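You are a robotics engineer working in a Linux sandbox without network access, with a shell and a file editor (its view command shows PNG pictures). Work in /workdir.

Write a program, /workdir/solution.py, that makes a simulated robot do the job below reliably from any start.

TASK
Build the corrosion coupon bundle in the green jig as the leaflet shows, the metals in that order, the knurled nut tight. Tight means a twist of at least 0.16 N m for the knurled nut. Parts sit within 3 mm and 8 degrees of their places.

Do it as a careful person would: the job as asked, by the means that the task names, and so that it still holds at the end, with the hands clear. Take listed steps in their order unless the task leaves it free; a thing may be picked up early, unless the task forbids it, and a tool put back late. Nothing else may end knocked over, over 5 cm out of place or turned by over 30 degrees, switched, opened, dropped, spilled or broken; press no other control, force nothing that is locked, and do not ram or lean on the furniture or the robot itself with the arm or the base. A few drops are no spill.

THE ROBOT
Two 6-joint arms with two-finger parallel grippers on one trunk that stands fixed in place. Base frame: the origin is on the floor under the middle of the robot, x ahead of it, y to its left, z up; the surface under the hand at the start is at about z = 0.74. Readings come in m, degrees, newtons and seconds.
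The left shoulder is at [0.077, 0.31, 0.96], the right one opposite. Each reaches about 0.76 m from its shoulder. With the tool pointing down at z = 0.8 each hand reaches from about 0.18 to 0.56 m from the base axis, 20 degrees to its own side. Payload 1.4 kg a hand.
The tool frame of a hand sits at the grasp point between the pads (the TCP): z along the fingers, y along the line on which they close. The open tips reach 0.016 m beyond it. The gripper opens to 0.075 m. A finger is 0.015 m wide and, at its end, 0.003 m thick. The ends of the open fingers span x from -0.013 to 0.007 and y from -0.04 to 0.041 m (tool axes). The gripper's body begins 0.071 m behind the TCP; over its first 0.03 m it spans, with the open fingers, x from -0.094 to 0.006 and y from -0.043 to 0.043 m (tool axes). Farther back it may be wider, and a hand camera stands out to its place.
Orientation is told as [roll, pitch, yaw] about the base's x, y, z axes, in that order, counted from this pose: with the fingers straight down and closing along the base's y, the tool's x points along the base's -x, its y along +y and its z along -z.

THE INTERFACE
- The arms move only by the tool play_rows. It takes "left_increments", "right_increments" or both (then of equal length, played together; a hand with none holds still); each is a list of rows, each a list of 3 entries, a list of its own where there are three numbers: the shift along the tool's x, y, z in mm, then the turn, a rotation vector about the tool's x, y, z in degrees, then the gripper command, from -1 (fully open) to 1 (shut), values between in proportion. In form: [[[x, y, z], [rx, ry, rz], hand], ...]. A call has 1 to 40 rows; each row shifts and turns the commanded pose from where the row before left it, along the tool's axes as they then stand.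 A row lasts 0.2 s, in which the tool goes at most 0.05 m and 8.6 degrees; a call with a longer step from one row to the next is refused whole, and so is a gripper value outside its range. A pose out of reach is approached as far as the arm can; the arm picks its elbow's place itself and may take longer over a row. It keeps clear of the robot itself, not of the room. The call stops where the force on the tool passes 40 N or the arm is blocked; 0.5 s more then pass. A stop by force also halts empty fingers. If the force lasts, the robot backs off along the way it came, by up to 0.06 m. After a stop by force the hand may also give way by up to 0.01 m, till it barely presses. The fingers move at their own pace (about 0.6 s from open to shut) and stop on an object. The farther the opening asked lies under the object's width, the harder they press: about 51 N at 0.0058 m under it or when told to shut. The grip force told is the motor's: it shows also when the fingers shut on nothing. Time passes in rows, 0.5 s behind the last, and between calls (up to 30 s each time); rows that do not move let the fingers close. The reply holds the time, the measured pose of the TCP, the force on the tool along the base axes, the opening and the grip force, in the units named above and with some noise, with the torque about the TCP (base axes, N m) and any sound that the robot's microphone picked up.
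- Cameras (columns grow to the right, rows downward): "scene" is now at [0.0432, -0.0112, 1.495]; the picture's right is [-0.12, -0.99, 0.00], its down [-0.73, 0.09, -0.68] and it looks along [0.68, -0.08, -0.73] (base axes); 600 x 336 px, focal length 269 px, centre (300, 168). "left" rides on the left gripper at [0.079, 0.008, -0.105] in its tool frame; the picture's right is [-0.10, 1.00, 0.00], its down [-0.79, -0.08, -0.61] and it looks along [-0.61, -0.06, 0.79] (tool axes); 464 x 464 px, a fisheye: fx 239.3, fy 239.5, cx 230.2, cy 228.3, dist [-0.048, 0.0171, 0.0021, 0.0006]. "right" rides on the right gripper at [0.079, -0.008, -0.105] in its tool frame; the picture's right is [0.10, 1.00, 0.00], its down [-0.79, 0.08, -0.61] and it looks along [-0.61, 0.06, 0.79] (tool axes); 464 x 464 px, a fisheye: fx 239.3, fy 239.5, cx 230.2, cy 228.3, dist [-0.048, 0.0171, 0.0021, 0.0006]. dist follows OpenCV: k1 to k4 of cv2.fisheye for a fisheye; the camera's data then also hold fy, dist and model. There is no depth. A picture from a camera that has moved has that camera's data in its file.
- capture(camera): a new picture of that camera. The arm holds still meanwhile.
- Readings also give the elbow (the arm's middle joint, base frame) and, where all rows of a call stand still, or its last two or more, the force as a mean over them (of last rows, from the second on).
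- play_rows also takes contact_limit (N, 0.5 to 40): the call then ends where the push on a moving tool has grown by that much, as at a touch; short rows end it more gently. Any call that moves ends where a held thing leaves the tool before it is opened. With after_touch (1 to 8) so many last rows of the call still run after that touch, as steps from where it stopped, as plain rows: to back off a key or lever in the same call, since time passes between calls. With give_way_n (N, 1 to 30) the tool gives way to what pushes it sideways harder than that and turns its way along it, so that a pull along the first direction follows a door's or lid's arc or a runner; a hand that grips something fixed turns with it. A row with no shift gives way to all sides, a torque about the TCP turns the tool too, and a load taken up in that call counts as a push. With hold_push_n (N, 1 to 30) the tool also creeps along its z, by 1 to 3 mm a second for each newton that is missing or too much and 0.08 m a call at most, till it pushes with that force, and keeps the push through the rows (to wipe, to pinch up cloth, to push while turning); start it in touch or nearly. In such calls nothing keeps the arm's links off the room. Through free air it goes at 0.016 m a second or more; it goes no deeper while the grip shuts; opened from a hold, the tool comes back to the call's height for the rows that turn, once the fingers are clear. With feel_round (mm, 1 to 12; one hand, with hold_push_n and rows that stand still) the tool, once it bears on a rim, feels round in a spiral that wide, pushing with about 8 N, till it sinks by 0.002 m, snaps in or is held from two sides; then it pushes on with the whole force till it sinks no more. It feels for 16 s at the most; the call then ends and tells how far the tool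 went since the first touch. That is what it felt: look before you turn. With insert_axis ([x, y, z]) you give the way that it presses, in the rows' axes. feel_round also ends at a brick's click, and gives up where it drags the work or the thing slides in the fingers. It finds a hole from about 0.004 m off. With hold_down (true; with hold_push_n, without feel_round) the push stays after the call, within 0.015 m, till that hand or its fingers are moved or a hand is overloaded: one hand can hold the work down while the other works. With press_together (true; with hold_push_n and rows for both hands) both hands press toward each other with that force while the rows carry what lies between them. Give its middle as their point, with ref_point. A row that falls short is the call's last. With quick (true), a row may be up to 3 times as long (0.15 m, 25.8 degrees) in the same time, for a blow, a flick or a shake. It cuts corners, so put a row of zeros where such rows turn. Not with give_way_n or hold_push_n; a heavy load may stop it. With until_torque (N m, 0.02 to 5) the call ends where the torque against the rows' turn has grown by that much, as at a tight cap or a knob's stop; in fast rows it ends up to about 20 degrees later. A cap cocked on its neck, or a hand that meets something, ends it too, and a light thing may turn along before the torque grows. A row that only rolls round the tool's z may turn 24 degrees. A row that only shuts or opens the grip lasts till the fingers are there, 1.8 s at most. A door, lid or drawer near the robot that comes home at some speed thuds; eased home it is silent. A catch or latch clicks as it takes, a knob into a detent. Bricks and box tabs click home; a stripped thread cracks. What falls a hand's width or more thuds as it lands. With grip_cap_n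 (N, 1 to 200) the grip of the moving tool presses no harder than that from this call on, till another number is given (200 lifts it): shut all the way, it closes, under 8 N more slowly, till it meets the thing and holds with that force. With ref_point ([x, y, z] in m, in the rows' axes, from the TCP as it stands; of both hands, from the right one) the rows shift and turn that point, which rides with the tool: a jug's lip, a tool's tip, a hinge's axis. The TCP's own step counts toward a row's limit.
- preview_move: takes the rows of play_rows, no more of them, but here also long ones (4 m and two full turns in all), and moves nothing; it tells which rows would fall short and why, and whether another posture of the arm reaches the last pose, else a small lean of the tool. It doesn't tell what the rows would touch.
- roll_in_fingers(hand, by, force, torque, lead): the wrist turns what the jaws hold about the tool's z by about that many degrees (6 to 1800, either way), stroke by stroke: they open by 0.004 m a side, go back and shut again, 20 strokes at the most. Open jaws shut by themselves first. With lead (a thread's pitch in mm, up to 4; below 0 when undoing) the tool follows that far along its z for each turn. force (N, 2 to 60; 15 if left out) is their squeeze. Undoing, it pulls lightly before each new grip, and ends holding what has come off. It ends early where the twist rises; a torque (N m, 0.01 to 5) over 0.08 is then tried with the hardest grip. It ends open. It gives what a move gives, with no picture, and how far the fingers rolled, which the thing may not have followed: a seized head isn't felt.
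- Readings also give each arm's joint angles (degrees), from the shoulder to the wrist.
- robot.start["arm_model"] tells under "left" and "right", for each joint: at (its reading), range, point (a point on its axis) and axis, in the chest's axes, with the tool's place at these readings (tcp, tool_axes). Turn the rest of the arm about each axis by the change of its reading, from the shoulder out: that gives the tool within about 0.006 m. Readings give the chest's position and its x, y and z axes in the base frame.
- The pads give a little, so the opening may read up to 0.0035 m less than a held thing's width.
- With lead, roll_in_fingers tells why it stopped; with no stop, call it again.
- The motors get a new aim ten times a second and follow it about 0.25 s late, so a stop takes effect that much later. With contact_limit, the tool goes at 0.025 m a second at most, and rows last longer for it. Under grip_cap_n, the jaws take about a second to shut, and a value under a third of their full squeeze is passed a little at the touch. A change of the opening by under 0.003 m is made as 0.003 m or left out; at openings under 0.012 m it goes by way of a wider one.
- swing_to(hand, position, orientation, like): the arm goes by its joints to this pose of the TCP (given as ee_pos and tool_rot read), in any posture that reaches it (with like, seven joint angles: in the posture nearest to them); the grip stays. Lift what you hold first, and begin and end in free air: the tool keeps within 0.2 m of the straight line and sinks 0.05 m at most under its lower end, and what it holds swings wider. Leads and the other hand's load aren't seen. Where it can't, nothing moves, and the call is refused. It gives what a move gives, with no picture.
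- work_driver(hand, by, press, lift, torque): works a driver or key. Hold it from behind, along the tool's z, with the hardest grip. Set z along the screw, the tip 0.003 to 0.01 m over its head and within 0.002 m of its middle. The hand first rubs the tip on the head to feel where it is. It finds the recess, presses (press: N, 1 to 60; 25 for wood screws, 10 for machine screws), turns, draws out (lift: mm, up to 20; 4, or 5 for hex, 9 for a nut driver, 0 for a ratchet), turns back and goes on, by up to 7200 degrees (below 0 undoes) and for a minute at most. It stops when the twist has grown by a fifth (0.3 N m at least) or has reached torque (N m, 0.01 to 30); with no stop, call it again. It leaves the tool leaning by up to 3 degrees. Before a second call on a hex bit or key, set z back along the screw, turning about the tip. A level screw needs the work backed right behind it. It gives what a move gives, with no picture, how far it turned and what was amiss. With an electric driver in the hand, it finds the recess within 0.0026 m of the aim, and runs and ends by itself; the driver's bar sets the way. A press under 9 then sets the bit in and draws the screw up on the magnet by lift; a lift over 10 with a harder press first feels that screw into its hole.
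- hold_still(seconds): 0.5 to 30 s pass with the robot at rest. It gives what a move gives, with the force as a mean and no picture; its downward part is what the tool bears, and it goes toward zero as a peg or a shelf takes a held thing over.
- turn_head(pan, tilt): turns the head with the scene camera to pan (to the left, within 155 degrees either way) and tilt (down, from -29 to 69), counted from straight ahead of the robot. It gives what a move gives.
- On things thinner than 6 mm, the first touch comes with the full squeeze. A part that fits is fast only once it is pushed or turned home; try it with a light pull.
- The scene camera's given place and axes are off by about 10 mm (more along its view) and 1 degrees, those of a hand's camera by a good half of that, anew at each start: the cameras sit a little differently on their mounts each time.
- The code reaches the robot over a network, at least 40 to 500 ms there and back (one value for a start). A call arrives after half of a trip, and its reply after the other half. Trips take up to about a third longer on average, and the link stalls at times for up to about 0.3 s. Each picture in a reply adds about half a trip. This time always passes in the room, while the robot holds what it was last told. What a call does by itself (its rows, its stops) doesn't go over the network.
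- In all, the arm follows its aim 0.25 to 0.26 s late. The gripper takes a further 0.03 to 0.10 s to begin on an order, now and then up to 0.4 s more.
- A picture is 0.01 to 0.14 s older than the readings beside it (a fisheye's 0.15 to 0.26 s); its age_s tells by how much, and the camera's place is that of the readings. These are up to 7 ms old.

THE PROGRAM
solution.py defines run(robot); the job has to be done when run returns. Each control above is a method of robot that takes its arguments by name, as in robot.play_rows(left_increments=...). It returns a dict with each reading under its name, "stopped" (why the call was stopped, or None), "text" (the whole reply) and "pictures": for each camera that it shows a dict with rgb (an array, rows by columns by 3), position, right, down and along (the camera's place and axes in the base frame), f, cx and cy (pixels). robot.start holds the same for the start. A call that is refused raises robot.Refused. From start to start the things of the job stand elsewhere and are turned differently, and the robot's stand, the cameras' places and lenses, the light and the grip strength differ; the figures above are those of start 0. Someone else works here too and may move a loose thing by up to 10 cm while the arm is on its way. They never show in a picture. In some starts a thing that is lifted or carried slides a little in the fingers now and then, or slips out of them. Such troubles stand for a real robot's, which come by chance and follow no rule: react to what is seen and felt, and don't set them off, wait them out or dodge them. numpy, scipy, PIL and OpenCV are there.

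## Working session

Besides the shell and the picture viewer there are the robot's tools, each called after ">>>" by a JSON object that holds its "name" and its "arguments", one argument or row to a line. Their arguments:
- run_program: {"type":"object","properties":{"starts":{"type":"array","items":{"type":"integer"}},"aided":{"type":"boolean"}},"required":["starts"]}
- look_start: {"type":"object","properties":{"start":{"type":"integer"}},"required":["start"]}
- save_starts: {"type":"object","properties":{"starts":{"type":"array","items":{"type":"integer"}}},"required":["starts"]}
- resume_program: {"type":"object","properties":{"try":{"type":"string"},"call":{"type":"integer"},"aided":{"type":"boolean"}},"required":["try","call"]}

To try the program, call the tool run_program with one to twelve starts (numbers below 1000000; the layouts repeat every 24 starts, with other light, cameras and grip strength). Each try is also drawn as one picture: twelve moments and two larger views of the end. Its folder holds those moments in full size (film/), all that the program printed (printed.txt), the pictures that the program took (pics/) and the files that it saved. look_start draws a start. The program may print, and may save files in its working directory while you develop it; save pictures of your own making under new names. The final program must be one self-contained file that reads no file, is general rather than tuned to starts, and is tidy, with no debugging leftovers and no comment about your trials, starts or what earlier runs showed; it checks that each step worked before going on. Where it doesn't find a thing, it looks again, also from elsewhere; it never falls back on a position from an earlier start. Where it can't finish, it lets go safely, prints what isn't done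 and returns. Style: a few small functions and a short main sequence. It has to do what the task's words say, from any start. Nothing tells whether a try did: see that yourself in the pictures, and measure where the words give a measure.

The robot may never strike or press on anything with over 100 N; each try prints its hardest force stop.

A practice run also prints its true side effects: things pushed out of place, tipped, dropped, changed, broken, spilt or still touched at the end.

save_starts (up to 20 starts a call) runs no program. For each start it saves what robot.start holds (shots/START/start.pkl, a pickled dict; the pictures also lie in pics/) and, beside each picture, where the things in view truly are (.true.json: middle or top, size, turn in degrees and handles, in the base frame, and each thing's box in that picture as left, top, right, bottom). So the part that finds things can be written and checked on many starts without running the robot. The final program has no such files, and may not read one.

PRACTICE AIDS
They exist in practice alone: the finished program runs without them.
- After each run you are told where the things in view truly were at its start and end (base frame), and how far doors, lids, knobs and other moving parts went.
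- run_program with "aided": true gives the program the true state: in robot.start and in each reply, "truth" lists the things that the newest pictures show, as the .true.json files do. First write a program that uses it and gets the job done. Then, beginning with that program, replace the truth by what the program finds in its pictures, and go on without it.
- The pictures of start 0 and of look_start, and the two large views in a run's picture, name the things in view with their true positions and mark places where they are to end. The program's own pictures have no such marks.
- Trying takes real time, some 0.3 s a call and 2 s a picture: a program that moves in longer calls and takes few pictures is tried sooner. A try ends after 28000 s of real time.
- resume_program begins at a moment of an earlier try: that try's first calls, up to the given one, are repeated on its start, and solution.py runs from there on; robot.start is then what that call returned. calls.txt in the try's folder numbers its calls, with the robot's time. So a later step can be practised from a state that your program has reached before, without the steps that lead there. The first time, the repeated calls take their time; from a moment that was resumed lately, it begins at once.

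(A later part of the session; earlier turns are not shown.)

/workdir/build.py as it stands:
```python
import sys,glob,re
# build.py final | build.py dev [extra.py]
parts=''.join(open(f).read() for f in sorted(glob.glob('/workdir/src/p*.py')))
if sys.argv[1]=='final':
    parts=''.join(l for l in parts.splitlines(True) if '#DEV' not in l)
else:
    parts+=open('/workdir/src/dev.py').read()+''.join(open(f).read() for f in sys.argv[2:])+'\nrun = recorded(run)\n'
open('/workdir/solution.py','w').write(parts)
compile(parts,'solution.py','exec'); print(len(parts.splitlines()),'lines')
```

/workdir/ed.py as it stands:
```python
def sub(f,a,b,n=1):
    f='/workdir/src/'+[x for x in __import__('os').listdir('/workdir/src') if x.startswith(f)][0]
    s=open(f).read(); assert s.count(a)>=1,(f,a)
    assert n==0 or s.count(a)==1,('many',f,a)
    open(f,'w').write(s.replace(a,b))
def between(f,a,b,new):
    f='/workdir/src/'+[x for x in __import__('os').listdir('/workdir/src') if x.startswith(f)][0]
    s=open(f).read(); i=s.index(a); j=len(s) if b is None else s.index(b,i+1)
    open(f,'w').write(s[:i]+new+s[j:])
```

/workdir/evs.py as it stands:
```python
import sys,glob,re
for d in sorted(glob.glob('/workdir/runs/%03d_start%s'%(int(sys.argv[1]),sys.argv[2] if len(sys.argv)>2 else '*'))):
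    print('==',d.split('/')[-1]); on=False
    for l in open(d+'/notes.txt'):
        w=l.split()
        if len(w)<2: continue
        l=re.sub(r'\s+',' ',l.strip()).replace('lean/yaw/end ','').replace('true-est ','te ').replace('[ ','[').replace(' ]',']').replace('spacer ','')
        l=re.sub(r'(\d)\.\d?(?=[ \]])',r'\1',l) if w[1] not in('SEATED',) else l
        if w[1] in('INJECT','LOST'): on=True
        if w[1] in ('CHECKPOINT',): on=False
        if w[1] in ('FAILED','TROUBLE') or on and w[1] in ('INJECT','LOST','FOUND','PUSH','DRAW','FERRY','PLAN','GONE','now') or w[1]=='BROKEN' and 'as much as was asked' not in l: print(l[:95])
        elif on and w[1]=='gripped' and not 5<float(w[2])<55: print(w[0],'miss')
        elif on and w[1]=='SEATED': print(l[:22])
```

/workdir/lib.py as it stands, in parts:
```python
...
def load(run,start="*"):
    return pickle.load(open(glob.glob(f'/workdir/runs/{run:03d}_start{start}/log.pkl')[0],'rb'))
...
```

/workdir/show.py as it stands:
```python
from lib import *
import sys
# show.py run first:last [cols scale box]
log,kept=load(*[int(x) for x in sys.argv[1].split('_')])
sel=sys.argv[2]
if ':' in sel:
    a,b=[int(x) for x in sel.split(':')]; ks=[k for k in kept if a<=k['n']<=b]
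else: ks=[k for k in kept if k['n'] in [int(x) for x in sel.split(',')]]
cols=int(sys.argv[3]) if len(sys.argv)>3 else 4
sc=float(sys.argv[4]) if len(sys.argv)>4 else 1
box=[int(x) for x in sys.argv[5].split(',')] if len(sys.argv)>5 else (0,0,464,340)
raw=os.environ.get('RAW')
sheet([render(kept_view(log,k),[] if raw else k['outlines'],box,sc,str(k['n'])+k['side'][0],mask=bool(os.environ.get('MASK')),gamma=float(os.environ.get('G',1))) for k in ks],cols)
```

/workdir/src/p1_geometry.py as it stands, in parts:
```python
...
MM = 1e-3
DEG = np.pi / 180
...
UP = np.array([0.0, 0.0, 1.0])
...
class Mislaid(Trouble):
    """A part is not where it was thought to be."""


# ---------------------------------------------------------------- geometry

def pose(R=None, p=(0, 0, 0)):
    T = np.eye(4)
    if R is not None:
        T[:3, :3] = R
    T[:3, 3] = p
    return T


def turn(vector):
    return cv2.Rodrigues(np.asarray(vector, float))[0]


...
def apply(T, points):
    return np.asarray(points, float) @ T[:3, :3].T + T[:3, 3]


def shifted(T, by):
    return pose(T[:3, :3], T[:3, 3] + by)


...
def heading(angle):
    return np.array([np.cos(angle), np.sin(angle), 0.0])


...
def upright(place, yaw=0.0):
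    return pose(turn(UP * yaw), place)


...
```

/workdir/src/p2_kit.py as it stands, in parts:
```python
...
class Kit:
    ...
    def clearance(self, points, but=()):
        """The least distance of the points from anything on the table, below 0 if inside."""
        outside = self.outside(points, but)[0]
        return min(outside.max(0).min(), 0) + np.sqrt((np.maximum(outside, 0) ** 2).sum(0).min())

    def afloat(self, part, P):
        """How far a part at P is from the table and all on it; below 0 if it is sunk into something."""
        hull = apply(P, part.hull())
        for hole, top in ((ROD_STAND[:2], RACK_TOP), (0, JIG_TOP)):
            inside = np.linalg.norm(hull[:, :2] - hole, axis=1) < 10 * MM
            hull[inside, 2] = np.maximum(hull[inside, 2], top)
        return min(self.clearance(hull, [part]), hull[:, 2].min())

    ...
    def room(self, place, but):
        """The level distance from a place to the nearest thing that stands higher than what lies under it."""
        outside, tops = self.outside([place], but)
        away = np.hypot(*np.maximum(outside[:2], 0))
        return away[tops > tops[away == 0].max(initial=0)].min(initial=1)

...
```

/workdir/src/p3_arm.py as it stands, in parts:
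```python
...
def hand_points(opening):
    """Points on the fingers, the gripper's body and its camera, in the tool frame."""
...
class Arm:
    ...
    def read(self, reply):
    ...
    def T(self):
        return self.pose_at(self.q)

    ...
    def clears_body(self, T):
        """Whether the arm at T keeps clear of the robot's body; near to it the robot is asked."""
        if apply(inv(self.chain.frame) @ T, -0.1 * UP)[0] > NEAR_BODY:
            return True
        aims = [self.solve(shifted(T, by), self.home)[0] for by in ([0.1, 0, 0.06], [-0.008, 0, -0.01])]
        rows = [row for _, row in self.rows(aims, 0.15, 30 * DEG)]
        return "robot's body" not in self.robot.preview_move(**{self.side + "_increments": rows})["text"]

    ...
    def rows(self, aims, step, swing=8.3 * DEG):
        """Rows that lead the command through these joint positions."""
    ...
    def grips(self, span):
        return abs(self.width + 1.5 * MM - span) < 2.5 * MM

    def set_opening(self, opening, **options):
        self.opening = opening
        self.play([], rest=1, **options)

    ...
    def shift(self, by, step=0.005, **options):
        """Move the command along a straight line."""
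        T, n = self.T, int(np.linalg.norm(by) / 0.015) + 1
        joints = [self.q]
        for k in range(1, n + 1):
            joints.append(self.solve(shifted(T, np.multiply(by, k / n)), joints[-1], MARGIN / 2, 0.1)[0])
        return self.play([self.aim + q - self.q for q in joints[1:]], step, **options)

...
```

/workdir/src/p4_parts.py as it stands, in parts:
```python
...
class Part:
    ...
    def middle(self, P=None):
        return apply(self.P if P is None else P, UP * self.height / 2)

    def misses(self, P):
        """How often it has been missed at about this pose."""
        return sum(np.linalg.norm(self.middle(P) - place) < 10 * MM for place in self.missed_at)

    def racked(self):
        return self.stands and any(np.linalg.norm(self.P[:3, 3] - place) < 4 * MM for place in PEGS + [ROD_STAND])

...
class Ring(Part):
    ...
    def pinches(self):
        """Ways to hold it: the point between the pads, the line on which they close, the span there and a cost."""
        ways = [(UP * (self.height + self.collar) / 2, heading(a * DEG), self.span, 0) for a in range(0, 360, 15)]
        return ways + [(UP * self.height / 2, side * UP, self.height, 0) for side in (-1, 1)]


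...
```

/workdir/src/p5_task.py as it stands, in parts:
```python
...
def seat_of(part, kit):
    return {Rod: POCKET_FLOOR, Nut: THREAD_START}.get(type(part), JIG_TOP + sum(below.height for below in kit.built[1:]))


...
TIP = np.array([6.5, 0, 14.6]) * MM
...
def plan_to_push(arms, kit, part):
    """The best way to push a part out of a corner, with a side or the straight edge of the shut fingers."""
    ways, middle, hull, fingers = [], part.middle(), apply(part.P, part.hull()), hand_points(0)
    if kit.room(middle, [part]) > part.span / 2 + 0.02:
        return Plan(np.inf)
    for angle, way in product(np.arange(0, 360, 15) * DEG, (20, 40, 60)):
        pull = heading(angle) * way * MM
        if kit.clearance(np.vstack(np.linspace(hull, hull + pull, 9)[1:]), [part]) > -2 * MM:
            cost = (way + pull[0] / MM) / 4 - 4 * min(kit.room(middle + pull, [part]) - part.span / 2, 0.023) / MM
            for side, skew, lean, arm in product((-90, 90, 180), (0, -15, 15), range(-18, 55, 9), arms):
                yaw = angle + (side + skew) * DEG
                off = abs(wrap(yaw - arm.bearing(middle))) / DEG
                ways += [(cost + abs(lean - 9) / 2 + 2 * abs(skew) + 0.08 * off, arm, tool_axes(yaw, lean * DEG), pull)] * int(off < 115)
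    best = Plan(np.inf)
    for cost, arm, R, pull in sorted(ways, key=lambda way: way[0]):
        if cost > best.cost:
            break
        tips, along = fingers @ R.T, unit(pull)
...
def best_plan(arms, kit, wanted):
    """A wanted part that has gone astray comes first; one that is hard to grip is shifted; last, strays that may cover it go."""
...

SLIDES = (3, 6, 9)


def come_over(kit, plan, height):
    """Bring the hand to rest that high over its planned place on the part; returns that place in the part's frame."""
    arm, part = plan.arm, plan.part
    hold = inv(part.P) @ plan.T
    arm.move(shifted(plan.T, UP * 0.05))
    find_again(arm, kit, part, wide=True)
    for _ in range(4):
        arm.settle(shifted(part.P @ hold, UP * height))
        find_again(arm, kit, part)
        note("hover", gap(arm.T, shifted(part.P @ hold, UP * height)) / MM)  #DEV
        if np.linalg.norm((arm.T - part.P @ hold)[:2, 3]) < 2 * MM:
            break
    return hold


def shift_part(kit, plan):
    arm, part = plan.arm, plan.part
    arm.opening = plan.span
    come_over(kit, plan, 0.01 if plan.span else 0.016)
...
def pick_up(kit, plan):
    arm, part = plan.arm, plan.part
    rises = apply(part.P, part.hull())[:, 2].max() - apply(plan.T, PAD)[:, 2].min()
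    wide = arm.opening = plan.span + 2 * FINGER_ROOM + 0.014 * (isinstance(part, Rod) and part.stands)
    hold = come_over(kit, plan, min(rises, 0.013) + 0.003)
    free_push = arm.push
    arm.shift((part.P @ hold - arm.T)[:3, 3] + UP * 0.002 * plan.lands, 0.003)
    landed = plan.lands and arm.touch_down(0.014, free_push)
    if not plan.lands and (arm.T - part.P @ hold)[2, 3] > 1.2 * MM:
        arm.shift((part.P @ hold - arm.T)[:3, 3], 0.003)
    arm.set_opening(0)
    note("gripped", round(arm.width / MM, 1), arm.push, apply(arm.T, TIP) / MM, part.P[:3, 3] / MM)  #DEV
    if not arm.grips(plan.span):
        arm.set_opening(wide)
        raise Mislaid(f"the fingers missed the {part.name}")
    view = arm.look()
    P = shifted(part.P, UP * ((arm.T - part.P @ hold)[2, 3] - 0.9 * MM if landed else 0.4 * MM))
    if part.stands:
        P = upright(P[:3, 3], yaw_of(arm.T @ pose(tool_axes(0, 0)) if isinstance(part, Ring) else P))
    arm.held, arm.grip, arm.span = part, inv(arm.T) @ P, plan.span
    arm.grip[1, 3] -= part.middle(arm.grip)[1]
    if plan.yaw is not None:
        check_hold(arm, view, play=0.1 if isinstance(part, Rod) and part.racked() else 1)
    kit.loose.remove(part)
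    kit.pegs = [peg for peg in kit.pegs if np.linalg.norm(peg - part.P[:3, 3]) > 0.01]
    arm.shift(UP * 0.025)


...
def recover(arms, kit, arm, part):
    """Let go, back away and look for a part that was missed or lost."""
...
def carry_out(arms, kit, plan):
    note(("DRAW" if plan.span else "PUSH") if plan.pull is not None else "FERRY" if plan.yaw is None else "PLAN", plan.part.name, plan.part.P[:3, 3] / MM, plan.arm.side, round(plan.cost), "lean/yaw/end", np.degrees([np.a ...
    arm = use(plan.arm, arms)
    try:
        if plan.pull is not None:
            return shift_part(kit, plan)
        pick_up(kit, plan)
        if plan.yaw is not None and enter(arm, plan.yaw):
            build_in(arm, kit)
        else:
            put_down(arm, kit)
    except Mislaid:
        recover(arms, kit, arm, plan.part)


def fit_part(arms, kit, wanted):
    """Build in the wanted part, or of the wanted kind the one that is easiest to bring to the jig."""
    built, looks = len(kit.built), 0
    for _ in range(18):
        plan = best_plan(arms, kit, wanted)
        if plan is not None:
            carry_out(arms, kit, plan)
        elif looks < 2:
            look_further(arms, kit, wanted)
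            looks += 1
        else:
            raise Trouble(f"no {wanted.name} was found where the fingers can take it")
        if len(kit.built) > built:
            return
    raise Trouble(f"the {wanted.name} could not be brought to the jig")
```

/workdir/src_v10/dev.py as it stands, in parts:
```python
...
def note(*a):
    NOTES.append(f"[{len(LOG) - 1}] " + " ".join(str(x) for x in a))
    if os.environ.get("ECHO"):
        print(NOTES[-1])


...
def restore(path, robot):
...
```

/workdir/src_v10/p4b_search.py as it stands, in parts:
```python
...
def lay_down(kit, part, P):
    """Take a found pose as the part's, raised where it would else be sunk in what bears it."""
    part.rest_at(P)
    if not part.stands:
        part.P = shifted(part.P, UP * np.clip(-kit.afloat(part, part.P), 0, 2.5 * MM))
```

```bash
cd /workdir && export OMP_NUM_THREADS=1 && cat > calls.py <<'E'
import pickle,sys,re,numpy as np
r,s=sys.argv[1].split('_'); d='/workdir/runs/%03d_start%s'%(int(r),s); a,b=map(int,sys.argv[2].split(':'))
L=pickle.load(open(d+'/log.pkl','rb'))[0]; N=open(d+'/notes.txt').read().splitlines()
for n in range(a,b+1):
    name,k,r=L[n]
    if name=='play_rows':
        side=[x for x in k if 'incr' in x][0].split('_')[0]; rows=k[side+'_increments']
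        print(n,len(rows),'rows',np.round(np.sum([x[0] for x in rows],0),1),'g%.1f'%rows[-1][2],r[side+'_ee_pos'],r[side+'_width'],r[side+'_contact_force'],(r['stopped'] or '')[:200])
    for l in N:
        if l.startswith('[%d] '%n) and l.split()[1] not in (sys.argv[3].split(',') if len(sys.argv)>3 else ()): print('    ',re.sub(r'\s+',' ',l)[:130])
E
python calls.py 41_13 373:381 fit,SEARCH,STILL; python show.py 41_13 340,375,377 3 3 150,100,330,300
```

```text
373 16 rows [  73.5 -260.8 -170.7] g-1.0 [0.2702, -0.4744, 1.0589] 0.0749 [0.5, 0.2, -2.2] 
     [373] NEIGHBOURS [('spacer', np.float64(0.9)), ('spacer', np.float64(0.91))]
     [373] FOUND spacer [-32.2 -65.5 4. ] axis [ 0. 0. 100.] true-est space [1.2 1.5 2. ] tilt 90
     [373] PLAN spacer [-32.2 -65.5 0. ] right 54 lean/yaw/end [18. 75. 0.] 14 True
374 22 rows [-294.9  155.1  328.6] g0.4 [0.4728, -0.162, 0.8106] 0.0239 [-0.7, -0.1, 2.7] 
     [375] locate 0 0.75 142 [-0.4 1.2 -0.6 2.4 -4.9 2.8] [3.6 3.6 3.7] [0.1 0.2 0.3]
376 13 rows [12.5  1.4 40.5] g0.4 [0.473, -0.159, 0.7688] 0.0239 [-2.1, -1.3, 6.3] 
     [377] locate 0 0.76 95 [-0.1 1.1 0.7 0.4 1.6 3.6] [1.9 1.9 1.9] [0.1 0.2 0.3]
     [377] hover [-0.3 -0.3 -1.7 -4.6 5.9 0.6]
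378 3 rows [2.1 0.1 6.7] g0.4 [0.4725, -0.1582, 0.767] 0.0236 [-6.8, -4.9, 17.2] 
379 1 rows [0. 0. 0.] g1.0 [0.4682, -0.1657, 0.7652] 0.0 [5.5, 1.9, -6.1] stopped in row 1 (right hand): the force on the tool passed its limit at 94 N (the readings are from after the stop); the commanded pose is now the measured one
     [379] BROKEN OFF stopped in row 1 (right hand): the force on the tool passed its limit at 94 N (the readings are from after the st
     [379] gripped 0.0 -6.1 [-37.6 -72.6 6.1] [-30.8 -61.8 -0. ]
380 1 rows [0. 0. 0.] g0.4 [0.4602, -0.1642, 0.7669] 0.0239 [1.6, 0.0, -0.6] 
381 1 rows [0. 0. 0.] g0.4 [0.4602, -0.1642, 0.767] 0.0239 [0.9, 0.6, -0.8] 
```

View /workdir/v/a.png

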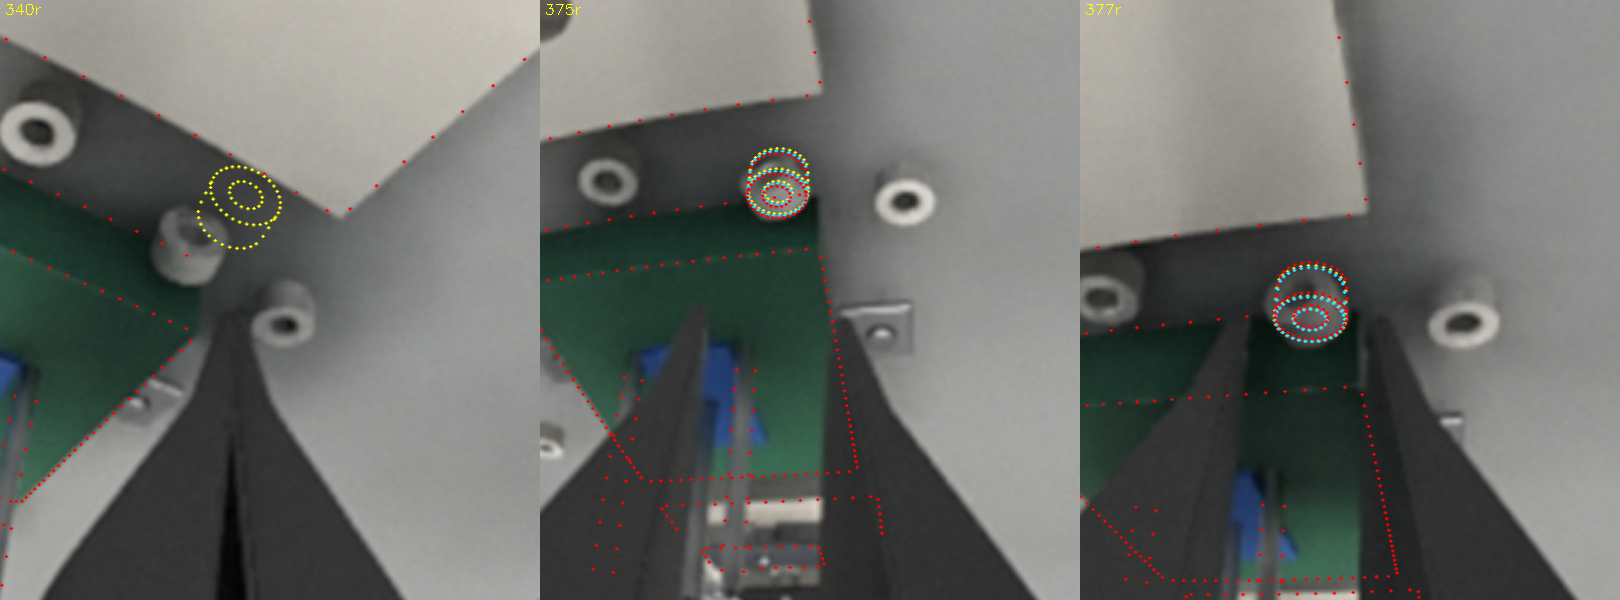

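```bash
cd /workdir && for s in 1 3 8 20; do python evs.py 41 $s | grep -v "LOST 2[34]\|PLAN \[-1[34]" | sed 's/ 14 True//; s/ 0 None//; s/te space/t/; s/axis/ax/; s/right/r/; s/left/l/' | cut -c1-66 | awk '{ if ($2=="INJECT" || $1=="==") printf "\n"; printf "%s; ", $0 }'; done
```

```text
== 041_start1; 
[103] INJECT [-55 -111 20]; [137] FOUND [-72 -115 4] ax [0 0 100] t [-0 0 0] tilt 0; [137] PUSH [-72 -115 0] r -89 [9 30 0]; [154] now [-77 -104 0] t [-1 0 -0] tilt 0; [154] PLAN [-77 -104 0] r 23 [18 30 0]; [185] SEATED 0.7 te sp; 
[199] INJECT [-58 -104 24]; [233] FOUND [-59 -106 8] ax [-1 98 21] t [-0 -0 -2] tilt 90; [233] PUSH [-59 -110 7] r -71 [9 15 0]; [250] now [-68 -71 7] t [2 -5 -2] tilt 90; [345] FERRY [-68 -71 7] l 31 [18 -89 0]; [348] GONE [-68 -71 7] 0.3333333333333333; [380] FOUND [-66 -70 7] ax [-22 93 30] t [-0 -2 -1] tilt 90; [608] FERRY [-66 -74 6] l 40 [18 -76 0]; [637] PLAN [-160 -14 0] r 23 [18 45 0]; [662] SEATED 0.71 te s; 
[677] INJECT [25 28 45]; [711] FOUND [138 56 7] ax [25 97 4] te lead [-131 65 19] tilt 0; [711] FERRY [137 52 6] r 75 [49 62 0]; [732] PLAN [-161 -14 0] r 23 [18 45 0]; [744] BROKEN OFF stopped in row 7 (r hand): the held thing l the t; [744] LOST 0 [-101 6 155]; [777] FOUND [-291 -74 4] ax [0 0 100] t [-0 -0 0] tilt 0; [1208] FERRY [-291 -74 0] l 12 [3 150 0]; [1212] GONE [-289 -75 1] 0.0; [1244] FOUND [-291 -74 4] ax [0 0 100] t [-0 -0 0] tilt 0; [1675] FERRY [-291 -74 0] l 12 [3 150 0]; [1694] PLAN [-163 -11 0] r 23 [18 45 0]; [1718] SEATED 0.76 te ; 
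[1734] INJECT [-57 164 27]; [1767] FOUND [-65 160 4] ax [0 0 100] t [-0 -0 0] tilt 0; [1767] PUSH [-65 160 0] l -80 [18 -15 0]; [1780] now [-71 131 1] t [0 -1 -1] tilt 0; [1780] PLAN [-71 131 1] r 26 [21 45 0]; [1805] SEATED 0.61 te ; 
[1819] INJECT [-1 -81 24]; [1853] FOUND [24 -84 7] ax [83 32 46] te end p [-22 85 15] tilt 0; [1853] PUSH [21 -85 6] r -27 [27 90 0]; [1869] now [83 -84 7] t [-8 -5 -2] tilt 90; [1934] FERRY [83 -84 7] r 135 [21 21 0]; [1936] GONE [83 -84 7] 0.3181818181818182; [1969] FOUND [77 -89 7] ax [5 29 96] t [1 0 -1] tilt 90; [1969] FERRY [76 -90 4] r 22 [18 52 0]; [1973] GONE [76 -90 4] 0.25757575757575757; [2006] FOUND [1 -194 30] ax [-23 -97 5] te end p [4 -50 -4] tilt 0; [2183] FERRY [2 -191 30] r 43 [30 76 0] 14 False; [2185] GONE [2 -191 30] 0.30303030303030304; [2218] FOUND [77 -89 4] ax [0 0 100] t [0 0 2] tilt 90; [2218] PLAN [77 -89 0] r 26 [21 15 0]; [2239] SEATED 0.38 te ; [2272] FOUND [86 -5 7] ax [-15 29 95] te tie r [-80 -7 7] tilt 0; [2272] FERRY [87 -6 3] l 44 [32 -41 0]; [2314] FOUND [87 -6 7] ax [-15 29 95] te tie r [-80 -5 7] tilt 0; [2314] FERRY [87 -7 3] l 44 [39 -71 0]; [2336] PLAN [-160 -11 0] r 23 [18 45 0]; [2382] FOUND [-157 -2 9] ax [-76 59 26] t [-0 -2 -3] tilt 90; [2445] FERRY [-154 -5 8] l 24 [15 -38 0] 14 False; [2468] PLAN [-159 -13 0] r 23 [18 45 0]; [2491] SEATED 0.59 te ; 
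== 041_start3; 
[109] INJECT [-56 173 27]; [142] FOUND [-55 160 7] ax [86 -51 5] t [-0 0 -1] tilt 90; [142] PUSH [-58 162 6] l -1 [9 90 0]; [159] GONE [-74 104 6] 0.24242424242424243; [191] FOUND [-68 113 7] ax [94 -34 4] t [0 0 -1] tilt 90; [359] FERRY [-71 115 6] l 42 [33 -20 0]; [391] PLAN [-150 -75 0] l 18 [12 -45 0]; [418] SEATED 0.83 te s; 
[434] INJECT [-52 171 25]; [467] FOUND [-62 169 8] ax [-85 -49 16] t [1 0 -2] tilt 90; [555] FERRY [-58 171 7] l 58 [21 30 0]; [616] SEATED 0.7 te sp; 
[631] INJECT [-56 173 29]; [664] FOUND [-64 171 4] ax [0 0 100] t [0 0 0] tilt 0; [664] PUSH [-64 171 0] l -74 [9 75 0]; [678] GONE [-79 114 0] 0.25757575757575757; [710] FOUND [-89 236 4] ax [0 0 100] t [-0 0 0] tilt 0; [710] PLAN [-89 236 0] l 18 [12 0 0]; [738] SEATED 0.65 te s; 
[756] INJECT [-26 18 50]; [790] FOUND [-28 20 24] ax [0 0 100] t [0 -0 0] tilt 180; [790] PUSH [-28 20 20] l -65 [18 -105 0]; [808] now [-84 36 0] t [36 -9 1] tilt 90; [808] PLAN [-84 36 0] l 21 [15 -30 0]; [812] GONE [-84 36 0] 0.24242424242424243; [844] FOUND [-47 27 7] ax [97 23 10] t [-1 -0 -1] tilt 90; [844] PUSH [-50 26 6] l 28 [9 -90 0]; [858] GONE [-51 46 6] 0.2878787878787879; [890] FOUND [-53 128 7] ax [67 -75 5] t [-0 0 -0] tilt 90; [890] PUSH [-56 131 7] l 19 [9 -90 0]; [907] now [-55 151 7] t [-21 21 -1] tilt 90; [907] PUSH [-55 151 7] l 21 [9 -90 0]; [913] GONE [-55 150 7] 0.3442622950819672; [945] FOUND [-74 170 7] ax [-82 57 2] t [-0 -0 -1] tilt 90; [1079] FERRY [-71 168 7] l 40 [30 -34 0]; [1103] PLAN [-121 -43 0] l 18 [12 -45 0]; [1129] SEATED 0.68 te ; 
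[1142] INJECT [-48 -7 28]; [1176] FOUND [-70 -48 4] ax [0 0 100] t [-0 -0 0] tilt 0; [1176] PLAN [-70 -48 0] l 19 [12 -30 0]; [1200] SEATED 0.7 te s; 
== 041_start8; 
[107] INJECT [-56 -168 21]; [141] FOUND [-57 -166 4] ax [0 0 100] t [-0 0 0] tilt 0; [141] PUSH [-57 -166 0] r -47 [9 -75 0]; [156] now [-58 -124 0] t [-0 0 -0] tilt 0; [156] PLAN [-58 -124 0] r 41 [9 0 0]; [183] SEATED 0.8 te sp; 
[195] INJECT [-27 10 38]; [229] FOUND [-20 6 24] ax [0 0 100] t [-0 -0 -0] tilt 0; [229] PUSH [-20 6 20] r -29 [45 15 0]; [247] now [-31 44 19] t [7 -8 1] tilt 0; [247] FERRY [-31 44 19] r 11 [6 18 0]; [255] miss; [289] FOUND [-24 35 24] ax [0 0 100] t [-0 -0 -0] tilt 0; [289] FERRY [-24 35 20] r 13 [6 72 0]; [311] PLAN [-155 149 0] r 13 [9 45 0]; [337] SEATED 0.73 te s; 
[353] INJECT [-55 153 25]; [387] FOUND [-69 158 4] ax [0 0 100] t [0 -0 0] tilt 0; [387] PUSH [-69 158 0] r -88 [9 60 0]; [404] now [-74 146 0] t [-0 0 -0] tilt 0; [404] PLAN [-74 146 0] r 13 [9 45 0]; [427] SEATED 0.62 te s; 
[439] INJECT [-54 -182 29]; [473] FOUND [-91 -175 4] ax [0 0 100] t [-0 0 0] tilt 0; [473] PUSH [-91 -175 0] r -89 [9 30 0]; [489] now [-103 -181 0] t [-0 -0 -0] tilt 0; [489] PLAN [-103 -181 0] r 13 [9 0 0]; [513] SEATED 0.64 te s; 
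== 041_start20; 
[114] INJECT [-29 -27 41]; [148] FOUND [-24 -37 27] ax [-97 -26 2] t [-0 -0 -1] tilt 90; [148] PUSH [-20 -36 26] r -68 [45 15 0]; [163] GONE [-78 -52 6] 0.15151515151515152; [196] FOUND [-85 -37 4] ax [0 0 100] t [-0 -0 0] tilt 0; [196] PLAN [-85 -37 0] r 20 [15 30 0]; [222] SEATED 0.74 te s; 
[237] INJECT [-54 -145 28]; [271] FOUND [-84 -147 4] ax [0 0 100] t [-0 -0 0] tilt 0; [271] PLAN [-84 -147 0] r 17 [12 15 0]; [292] SEATED 0.62 te s; 
[309] INJECT [-28 3 39]; [343] FOUND [-24 -0 24] ax [0 0 100] te end p [24 0 0] tilt 0; [343] PUSH [-24 -0 20] r -37 [45 45 0]; [362] GONE [-67 -43 0] 0.25757575757575757; [395] FOUND [-49 -37 6] ax [90 43 0] t [-0 0 -0] tilt 90; [395] PUSH [-53 -38 6] r -10 [18 90 0]; [413] GONE [-53 -79 6] 0.18181818181818182; [446] FOUND [-57 -64 6] ax [-84 -54 0] t [-0 -0 -0] tilt 90; [496] FERRY [-54 -62 6] r 39 [30 32 0]; [861] FERRY [-154 48 6] r 42 [30 89 0]; [887] PLAN [-152 45 0] r 17 [12 45 0]; [912] SEATED 0.62 te s; 
[926] INJECT [25 73 24]; [959] FOUND [28 69 7] ax [90 -42 9] t [45 -33 -3] tilt 0; [959] PUSH [25 70 6] l -8 [36 -90 0]; [977] now [-35 72 5] t [10 -8 0] tilt 90; [977] FERRY [-35 72 5] r 145 [8 23 0] 8 True; [980] GONE [-35 72 5] 0.3392857142857143; [1013] FOUND [-21 62 7] ax [98 17 11] te lead [29 57 19] tilt 0; [1013] PUSH [-25 61 6] l -66 [27 -0 0]; [1034] now [-85 61 6] t [6 -0 -1] tilt 90; [1323] FERRY [-85 61 6] r 49 [39 10 0]; [1346] PLAN [-151 44 0] r 16 [12 45 0]; [1373] SEATED 0.59 te ; 
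[1386] INJECT [-56 -177 21]; [1420] FOUND [-65 -175 10] ax [-63 -77 2] t [0 0 -1] tilt 90; [1420] PUSH [-62 -172 10] r -79 [18 30 0]; [1438] GONE [-97 -192 6] 0.10606060606060606; [1471] FOUND [-84 -170 6] ax [-17 -98 2] t [-0 0 -0] tilt 90; [1859] FERRY [-84 -166 6] r 56 [30 79 0]; [1910] SEATED 0.62 te ; 
```

```bash
cd /workdir && export OMP_NUM_THREADS=1 && python - <<'E'
from ed import *
sub('p1_','''    """A part is not where it was thought to be."""
''','''    """A part is not where it was thought to be."""


class Cramped(Trouble):
    """A part, seen from close by, lies so that the hand has no room as planned."""
''')
sub('p5_','''        if np.linalg.norm((arm.T - part.P @ hold)[:2, 3]) < 2 * MM:
            break
    return hold
''','''        if np.linalg.norm((arm.T - part.P @ hold)[:2, 3]) < 2 * MM:
            break
    hand = apply(shifted(part.P @ hold, UP * 0.005), hand_points(arm.opening))
    if kit.clearance(hand, [part]) < -1.5 * MM or not arm.clears_body(part.P @ hold):
        note("CRAMPED", part.name, kit.clearance(hand, [part]) / MM)  #DEV
        raise Cramped(f"there is no room by the {part.name}")
    return hold
''')
sub('p5_','''    arm.set_opening(0)
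    note("gripped", round(arm.width / MM, 1), arm.push, apply(arm.T, TIP) / MM, part.P[:3, 3] / MM)  #DEV
    if not arm.grips(plan.span):
        arm.set_opening(wide)
        raise Mislaid(f"the fingers missed the {part.name}")
''','''    for squeeze in (FULL_SQUEEZE,) if part.racked() else (LIGHT_SQUEEZE, FULL_SQUEEZE):
        arm.set_opening(0, grip_cap_n=squeeze)
        note("gripped", round(arm.width / MM, 1), arm.push, apply(arm.T, TIP) / MM, part.P[:3, 3] / MM, squeeze, arm.reply[arm.side + "_grasp_force"])  #DEV
        if not arm.grips(plan.span + 1.5 * MM * (squeeze == LIGHT_SQUEEZE)):
            arm.set_opening(wide, grip_cap_n=FULL_SQUEEZE)
            raise Mislaid(f"the fingers missed the {part.name}")
''')
sub('p5_','SLIDES = (3, 6, 9)\n','SLIDES = (3, 6, 9)\nLIGHT_SQUEEZE, FULL_SQUEEZE = 15, 200\n')
sub('p5_','''    except Mislaid:
        recover(arms, kit, arm, plan.part)
''','''    except Cramped:
        arm.shift(UP * 0.03)
    except Mislaid:
        recover(arms, kit, arm, plan.part)
''')
sub('p5_','for _ in range(18):','for _ in range(24):')
sub('p5_','''            cost = (way + pull[0] / MM) / 4 - 4 * min(kit.room(middle + pull, [part]) - part.span / 2, 0.023) / MM
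''','''            cost = (way + pull[0] / MM) / 4 + 60 * part.misses(shifted(part.P, pull))
            cost -= 4 * min(kit.room(middle + pull, [part]) - part.span / 2, 0.023) / MM
''')
sub('p4_','''        ways = [(UP * (self.height + self.collar) / 2, heading(a * DEG), self.span, 0) for a in range(0, 360, 15)]
''','''        ways = [(UP * (self.height + self.collar) / 2 + heading((a + 90) * DEG) * aside * MM, heading(a * DEG), self.span, 15 * abs(aside))
                for a in range(0, 360, 15) for aside in (0, -2, 2)]
''')
E
cat > rp.py <<'E'
from lib import *
import sys,time
best=pickle.load(open('firstcp.pkl','rb'))
arms,kit,steps,w=restore(best[16][0],None)
for part in steps[:int(sys.argv[1])]:
    if isinstance(part,type): part=[p for p in kit.loose if isinstance(p,Spacer)][0]
    kit.loose.remove(part); part.P=upright(UP*seat_of(part,kit),0); kit.built.append(part)
sp=[p for p in kit.loose if isinstance(p,Spacer)][0]; sp.astray=True
kit.loose=[p for p in kit.loose if p is sp or not isinstance(p,Ring)]
for tilt,mid in [(0,[-52.7,-150,4]),(0,[-52.2,-160,4]),(0,[-52.7,135,4]),(0,[-52.7,300,4]),(0,[-47,30,4]),(12,[-50,16,6]),(20,[-49,17,6]),(0,[-47,20,4]),(0,[-49,-10,6.5])]:
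    R=turn([-tilt*DEG,0,0]); P=pose(R,np.array(mid)*MM-R@UP*0.004)
    lay_down(kit,sp,P); t=time.time()
    plan=best_plan(arms,kit,Spacer)
    print(tilt,mid,sp.stands,sp.middle()/MM,round(kit.afloat(sp,sp.P)/MM,1),None if plan is None else (plan.arm.side,round(plan.cost),np.degrees([np.arccos(-plan.T[2,2]), np.arctan2(plan.T[1, 2], plan.T[0, 2])]),plan.span,plan.yaw,None if plan.pull is None else plan.pull/MM),round(time.time()-t,1))
E
python rp.py 6
```

```text
0 [-52.7, -150, 4] True [ -52.7 -150.     4. ] 0.0 ('right', 29, array([  9., -90.]), 0, None, array([ 0., 20.,  0.])) 19.9
0 [-52.2, -160, 4] True [ -52.2 -160.     4. ] -0.4 ('right', 30, array([  9., -90.]), 0, None, array([ 0., 20.,  0.])) 19.7
0 [-52.7, 135, 4] True [-52.7 135.    4. ] 0.0 ('left', 9, array([0., 0.]), 0, None, array([ -0., -60.,   0.])) 19.6
0 [-52.7, 300, 4] True [-52.7 300.    4. ] 0.0 ('left', 27, array([  9., -90.]), 0, None, array([ 0., 20.,  0.])) 18.7
0 [-47, 30, 4] True [-47.  30.   4.] 0.0 ('left', -5, array([  9., -90.]), 0, None, array([ 0., 40.,  0.])) 19.2
12 [-50, 16, 6] True [-50.  16.   4.] 0.0 ('left', -2, array([  9., -90.]), 0, None, array([ 0., 60.,  0.])) 19.6
20 [-49, 17, 6] False [-49.   17.    6.1] 0.0 ('left', 124, array([ 43.1, -22.9]), 0.014, None, None) 17.1
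0 [-47, 20, 4] True [-47.  20.   4.] 0.0 ('left', 26, array([  9., -90.]), 0, None, array([ 0., 40.,  0.])) 19.8
0 [-49, -10, 6.5] True [-49. -10.   4.] 0.0 ('right', 20, array([ 9., 75.]), 0, None, array([ -0., -60.,   0.])) 20.7
```

```bash
cd /workdir && export OMP_NUM_THREADS=1 && python - <<'E'
from ed import *
sub('p4_','15 * abs(aside))','12 * abs(aside))')
sub('p4_','for aside in (0, -2, 2)]','for aside in (0, -3.5, 3.5)]')
E
python rp.py 6
```

```text
0 [-52.7, -150, 4] True [ -52.7 -150.     4. ] 0.0 ('right', 97, array([36.,  0.]), 0.014, None, None) 16.4
0 [-52.2, -160, 4] True [ -52.2 -160.     4. ] -0.4 ('right', 102, array([33.,  0.]), 0.014, None, None) 14.4
0 [-52.7, 135, 4] True [-52.7 135.    4. ] 0.0 ('left', 97, array([36.,  0.]), 0.014, None, None) 14.8
0 [-52.7, 300, 4] True [-52.7 300.    4. ] 0.0 ('left', 95, array([36.,  0.]), 0.014, None, None) 14.2
0 [-47, 30, 4] True [-47.  30.   4.] 0.0 ('left', 100, array([39.,  0.]), 0.014, None, None) 15.2
12 [-50, 16, 6] True [-50.  16.   4.] 0.0 ('left', -2, array([  9., -90.]), 0, None, array([ 0., 60.,  0.])) 17.6
20 [-49, 17, 6] False [-49.   17.    6.1] 0.0 ('left', 129, array([ 43.1, -22.9]), 0.014, None, None) 14.9
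0 [-47, 20, 4] True [-47.  20.   4.] 0.0 ('left', 105, array([39.,  0.]), 0.014, None, None) 17.5
0 [-49, -10, 6.5] True [-49. -10.   4.] 0.0 ('right', 20, array([ 9., 75.]), 0, None, array([ -0., -60.,   0.])) 27.3
```

```bash
cd /workdir && python build.py dev inject.py
```

```text
2003 lines
```

>>> {"name": "run_program", "arguments": {
  "starts": [189,190,191,192,193,194,195,196],
  "aided": true
}}

```text
start 189: the program ran to its end; ended at 1717 s after 857 calls; force stops 0; side effects: none; picture: runs/042_start189/film.png
truly, at the start (base frame, m): tie rod middle [0.511, -0.125, 0.79], turned -90.0 degrees; end plate middle [0.511, -0.185, 0.766], turned 0.0 degrees; spacer middle [0.337, -0.206, 0.744], turned 146.0 degrees; copper coupon middle [0.511, 0.235, 0.766], turned 0.0 degrees; spacer middle [0.365, -0.03, 0.744], turned -106.0 degrees; lead coupon middle [0.511, 0.119, 0.766], turned 0.0 degrees; brass coupon middle [0.511, 0.351, 0.766], turned 0.0 degrees; spacer middle [0.34, 0.329, 0.744], turned -129.0 degrees; iron coupon middle [0.511, 0.177, 0.766], turned 0.0 degrees; spacer middle [0.41, 0.171, 0.744], turned -142.0 degrees; aluminium coupon middle [0.511, 0.293, 0.766], turned 0.0 degrees; end plate middle [0.511, -0.243, 0.766], turned 0.0 degrees; knurled nut middle [0.6, -0.14, 0.746], turned -134.0 degrees
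truly, at the end (base frame, m): 
Not done: dev stop. Built in so far: tie rod, end plate, spacer, copper coupon, spacer, lead coupon, spacer, brass coupon, spacer, iron coupon, spacer, aluminium coupon, spacer, end plate.
calls 858 real s 2962 cpu 671

start 190: the program ran to its end; ended at 2309 s after 1180 calls; force stops 0; side effects: none; picture: runs/042_start190/film.png
truly, at the start (base frame, m): tie rod middle [0.511, -0.125, 0.79], turned -90.0 degrees; end plate middle [0.511, -0.185, 0.766], turned 0.0 degrees; spacer middle [0.397, -0.027, 0.744], turned 78.0 degrees; copper coupon middle [0.511, 0.235, 0.766], turned 0.0 degrees; lead coupon middle [0.511, 0.119, 0.766], turned 0.0 degrees; brass coupon middle [0.511, 0.351, 0.766], turned 0.0 degrees; spacer middle [0.571, 0.407, 0.744], turned -69.0 degrees; iron coupon middle [0.511, 0.177, 0.766], turned 0.0 degrees; aluminium coupon middle [0.511, 0.293, 0.766], turned 0.0 degrees; spacer middle [0.349, 0.237, 0.744], turned 17.0 degrees; end plate middle [0.511, -0.243, 0.766], turned 0.0 degrees; knurled nut middle [0.61, -0.259, 0.746], turned -18.0 degrees
truly, at the end (base frame, m): end plate middle [0.505, 0.0, 0.762], turned -90.0 degrees; copper coupon middle [0.505, 0.0, 0.773], turned 89.0 degrees; lead coupon middle [0.505, 0.0, 0.784], turned 89.0 degrees; brass coupon middle [0.504, 0.0, 0.795], turned -89.0 degrees; iron coupon middle [0.505, 0.0, 0.806], turned 88.0 degrees; aluminium coupon middle [0.505, 0.0, 0.817], turned -90.0 degrees; end plate middle [0.505, 0.001, 0.828], turned -91.0 degrees; knurled nut middle [0.505, 0.0, 0.843], turned -172.0 degrees
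Not done: dev stop. Built in so far: tie rod, end plate, spacer, copper coupon, spacer, lead coupon, spacer, brass coupon, spacer, iron coupon, spacer, aluminium coupon, spacer, end plate, knurled nut.
calls 1181 real s 3601 cpu 828

start 191: the program ran to its end; ended at 17426 s after 12173 calls; force stops 3, the hardest at 50 N; side effects: cb spacer1 on the floor; picture: runs/042_start191/film.png
truly, at the start (base frame, m): tie rod middle [0.511, -0.275, 0.79], turned -90.0 degrees; end plate middle [0.511, -0.335, 0.766], turned 0.0 degrees; spacer middle [0.433, -0.423, 0.744], turned 92.0 degrees; copper coupon middle [0.511, 0.085, 0.766], turned 0.0 degrees; lead coupon middle [0.511, -0.031, 0.766], turned 0.0 degrees; brass coupon middle [0.511, 0.201, 0.766], turned 0.0 degrees; iron coupon middle [0.511, 0.027, 0.766], turned 0.0 degrees; spacer middle [0.337, -0.067, 0.744], turned 178.0 degrees; aluminium coupon middle [0.511, 0.143, 0.766], turned 0.0 degrees; end plate middle [0.511, -0.393, 0.766], turned 0.0 degrees; knurled nut middle [0.44, -0.577, 0.746], turned 20.0 degrees
truly, at the end (base frame, m): 
Not done: dev stop. Built in so far: tie rod, end plate, spacer, copper coupon, lead coupon, brass coupon, spacer, iron coupon, aluminium coupon.
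calls 12174 real s 17308 cpu 4559

start 192: the program ran to its end; ended at 2033 s after 856 calls; force stops 0; side effects: none; picture: runs/042_start192/film.png
truly, at the start (base frame, m): tie rod middle [0.511, -0.175, 0.79], turned -90.0 degrees; end plate middle [0.511, -0.235, 0.766], turned 0.0 degrees; copper coupon middle [0.511, 0.185, 0.766], turned 0.0 degrees; spacer middle [0.444, -0.38, 0.744], turned -129.0 degrees; lead coupon middle [0.511, 0.069, 0.766], turned 0.0 degrees; spacer middle [0.42, -0.276, 0.744], turned -74.0 degrees; brass coupon middle [0.511, 0.301, 0.766], turned 0.0 degrees; iron coupon middle [0.511, 0.127, 0.766], turned 0.0 degrees; spacer middle [0.409, -0.002, 0.744], turned -167.0 degrees; aluminium coupon middle [0.511, 0.243, 0.766], turned 0.0 degrees; end plate middle [0.511, -0.293, 0.766], turned 0.0 degrees; knurled nut middle [0.591, -0.136, 0.746], turned -152.0 degrees
truly, at the end (base frame, m): end plate middle [0.505, -0.05, 0.762], turned 90.0 degrees; copper coupon middle [0.505, -0.05, 0.773], turned 90.0 degrees; lead coupon middle [0.505, -0.051, 0.784], turned 90.0 degrees; brass coupon middle [0.505, -0.05, 0.795], turned -90.0 degrees; iron coupon middle [0.505, -0.05, 0.806], turned -91.0 degrees; end plate middle [0.504, -0.05, 0.82], turned -88.0 degrees; knurled nut middle [0.505, -0.05, 0.843], turned -136.0 degrees
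Not done: dev stop. Built in so far: tie rod, end plate, spacer, copper coupon, spacer, lead coupon, spacer, brass coupon, spacer, iron coupon, spacer, aluminium coupon, end plate, knurled nut.
calls 857 real s 3477 cpu 775

start 193: the program ran to its end; ended at 1949 s after 979 calls; force stops 0; side effects: none; picture: runs/042_start193/film.png
truly, at the start (base frame, m): tie rod middle [0.511, -0.125, 0.79], turned -90.0 degrees; end plate middle [0.511, -0.185, 0.766], turned 0.0 degrees; copper coupon middle [0.511, 0.235, 0.766], turned 0.0 degrees; lead coupon middle [0.511, 0.119, 0.766], turned 0.0 degrees; spacer middle [0.427, -0.085, 0.744], turned 135.0 degrees; brass coupon middle [0.511, 0.351, 0.766], turned 0.0 degrees; iron coupon middle [0.511, 0.177, 0.766], turned 0.0 degrees; spacer middle [0.41, 0.012, 0.744], turned 55.0 degrees; aluminium coupon middle [0.511, 0.293, 0.766], turned 0.0 degrees; end plate middle [0.511, -0.243, 0.766], turned 0.0 degrees; knurled nut middle [0.398, -0.284, 0.746], turned -117.0 degrees
truly, at the end (base frame, m): end plate middle [0.505, 0.0, 0.762], turned -90.0 degrees; copper coupon middle [0.504, 0.0, 0.773], turned 90.0 degrees; lead coupon middle [0.505, 0.0, 0.784], turned 90.0 degrees; brass coupon middle [0.505, 0.0, 0.795], turned 90.0 degrees; iron coupon middle [0.505, 0.0, 0.806], turned -91.0 degrees; aluminium coupon middle [0.504, 0.0, 0.817], turned 90.0 degrees; end plate middle [0.504, 0.0, 0.828], turned -90.0 degrees; knurled nut middle [0.505, 0.0, 0.843], turned -83.0 degrees
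Not done: dev stop. Built in so far: tie rod, end plate, spacer, copper coupon, spacer, lead coupon, spacer, brass coupon, spacer, iron coupon, spacer, aluminium coupon, spacer, end plate, knurled nut.
calls 980 real s 3433 cpu 737

start 194: the program ran to its end; ended at 1625 s after 876 calls; force stops 0; side effects: none; picture: runs/042_start194/film.png
truly, at the start (base frame, m): tie rod middle [0.511, -0.125, 0.79], turned -90.0 degrees; end plate middle [0.511, -0.185, 0.766], turned 0.0 degrees; copper coupon middle [0.511, 0.235, 0.766], turned 0.0 degrees; spacer middle [0.565, -0.345, 0.744], turned 141.0 degrees; lead coupon middle [0.511, 0.119, 0.766], turned 0.0 degrees; brass coupon middle [0.511, 0.351, 0.766], turned 0.0 degrees; spacer middle [0.34, 0.343, 0.744], turned 20.0 degrees; iron coupon middle [0.511, 0.177, 0.766], turned 0.0 degrees; spacer middle [0.351, 0.106, 0.744], turned -114.0 degrees; aluminium coupon middle [0.511, 0.293, 0.766], turned 0.0 degrees; spacer middle [0.518, 0.469, 0.744], turned -106.0 degrees; end plate middle [0.511, -0.243, 0.766], turned 0.0 degrees; knurled nut middle [0.378, -0.162, 0.746], turned 164.0 degrees
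truly, at the end (base frame, m): end plate middle [0.505, 0.0, 0.762], turned -90.0 degrees; copper coupon middle [0.505, 0.0, 0.773], turned -90.0 degrees; lead coupon middle [0.505, -0.001, 0.784], turned 91.0 degrees; brass coupon middle [0.505, 0.0, 0.795], turned -88.0 degrees; iron coupon middle [0.505, 0.0, 0.806], turned 91.0 degrees; aluminium coupon middle [0.505, 0.0, 0.817], turned 91.0 degrees; end plate middle [0.505, 0.0, 0.828], turned -93.0 degrees; knurled nut middle [0.505, 0.0, 0.843], turned -167.0 degrees
Not done: dev stop. Built in so far: tie rod, end plate, spacer, copper coupon, spacer, lead coupon, spacer, brass coupon, spacer, iron coupon, spacer, aluminium coupon, spacer, end plate, knurled nut.
calls 877 real s 2616 cpu 425

start 195: the program ran to its end; ended at 2663 s after 1675 calls; force stops 0; side effects: none; picture: runs/042_start195/film.png
truly, at the start (base frame, m): tie rod middle [0.511, -0.075, 0.79], turned -90.0 degrees; end plate middle [0.511, -0.135, 0.766], turned 0.0 degrees; copper coupon middle [0.511, 0.285, 0.766], turned 0.0 degrees; spacer middle [0.463, 0.112, 0.744], turned -14.0 degrees; lead coupon middle [0.511, 0.169, 0.766], turned 0.0 degrees; spacer middle [0.365, -0.243, 0.744], turned -146.0 degrees; brass coupon middle [0.511, 0.401, 0.766], turned 0.0 degrees; spacer middle [0.415, 0.022, 0.744], turned 67.0 degrees; iron coupon middle [0.511, 0.227, 0.766], turned 0.0 degrees; spacer middle [0.363, 0.063, 0.744], turned 147.0 degrees; aluminium coupon middle [0.511, 0.343, 0.766], turned 0.0 degrees; spacer middle [0.39, 0.235, 0.744], turned 154.0 degrees; end plate middle [0.511, -0.193, 0.766], turned 0.0 degrees; knurled nut middle [0.3, -0.19, 0.746], turned -98.0 degrees
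truly, at the end (base frame, m): end plate middle [0.505, 0.049, 0.762], turned -91.0 degrees; copper coupon middle [0.505, 0.049, 0.773], turned -91.0 degrees; lead coupon middle [0.505, 0.049, 0.784], turned 89.0 degrees; brass coupon middle [0.506, 0.05, 0.795], turned -91.0 degrees; iron coupon middle [0.505, 0.05, 0.806], turned 89.0 degrees; aluminium coupon middle [0.505, 0.049, 0.817], turned 90.0 degrees; end plate middle [0.505, 0.05, 0.828], turned -91.0 degrees; knurled nut middle [0.505, 0.05, 0.843], turned -98.0 degrees
Not done: dev stop. Built in so far: tie rod, end plate, spacer, copper coupon, spacer, lead coupon, spacer, brass coupon, spacer, iron coupon, spacer, aluminium coupon, spacer, end plate, knurled nut.
calls 1676 real s 4536 cpu 1157

start 196: the program ran to its end; ended at 2297 s after 1466 calls; force stops 0; side effects: none; picture: runs/042_start196/film.png
truly, at the start (base frame, m): tie rod middle [0.511, -0.075, 0.79], turned -90.0 degrees; end plate middle [0.511, -0.135, 0.766], turned 0.0 degrees; spacer middle [0.64, 0.167, 0.744], turned -108.0 degrees; copper coupon middle [0.511, 0.285, 0.766], turned 0.0 degrees; spacer middle [0.428, 0.1, 0.744], turned -83.0 degrees; lead coupon middle [0.511, 0.169, 0.766], turned 0.0 degrees; spacer middle [0.413, -0.262, 0.744], turned 125.0 degrees; brass coupon middle [0.511, 0.401, 0.766], turned 0.0 degrees; iron coupon middle [0.511, 0.227, 0.766], turned 0.0 degrees; spacer middle [0.425, 0.329, 0.744], turned -1.0 degrees; aluminium coupon middle [0.511, 0.343, 0.766], turned 0.0 degrees; end plate middle [0.511, -0.193, 0.766], turned 0.0 degrees; knurled nut middle [0.572, -0.011, 0.746], turned -122.0 degrees
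truly, at the end (base frame, m): end plate middle [0.505, 0.05, 0.762], turned 91.0 degrees; copper coupon middle [0.505, 0.05, 0.773], turned 90.0 degrees; lead coupon middle [0.505, 0.05, 0.784], turned 89.0 degrees; brass coupon middle [0.505, 0.05, 0.795], turned -91.0 degrees; iron coupon middle [0.505, 0.05, 0.806], turned 90.0 degrees; aluminium coupon middle [0.505, 0.05, 0.817], turned -89.0 degrees; end plate middle [0.504, 0.05, 0.828], turned -87.0 degrees; knurled nut middle [0.505, 0.05, 0.843], turned -130.0 degrees
Not done: dev stop. Built in so far: tie rod, end plate, spacer, copper coupon, spacer, lead coupon, spacer, brass coupon, spacer, iron coupon, spacer, aluminium coupon, spacer, end plate, knurled nut.
calls 1467 real s 3582 cpu 628
```

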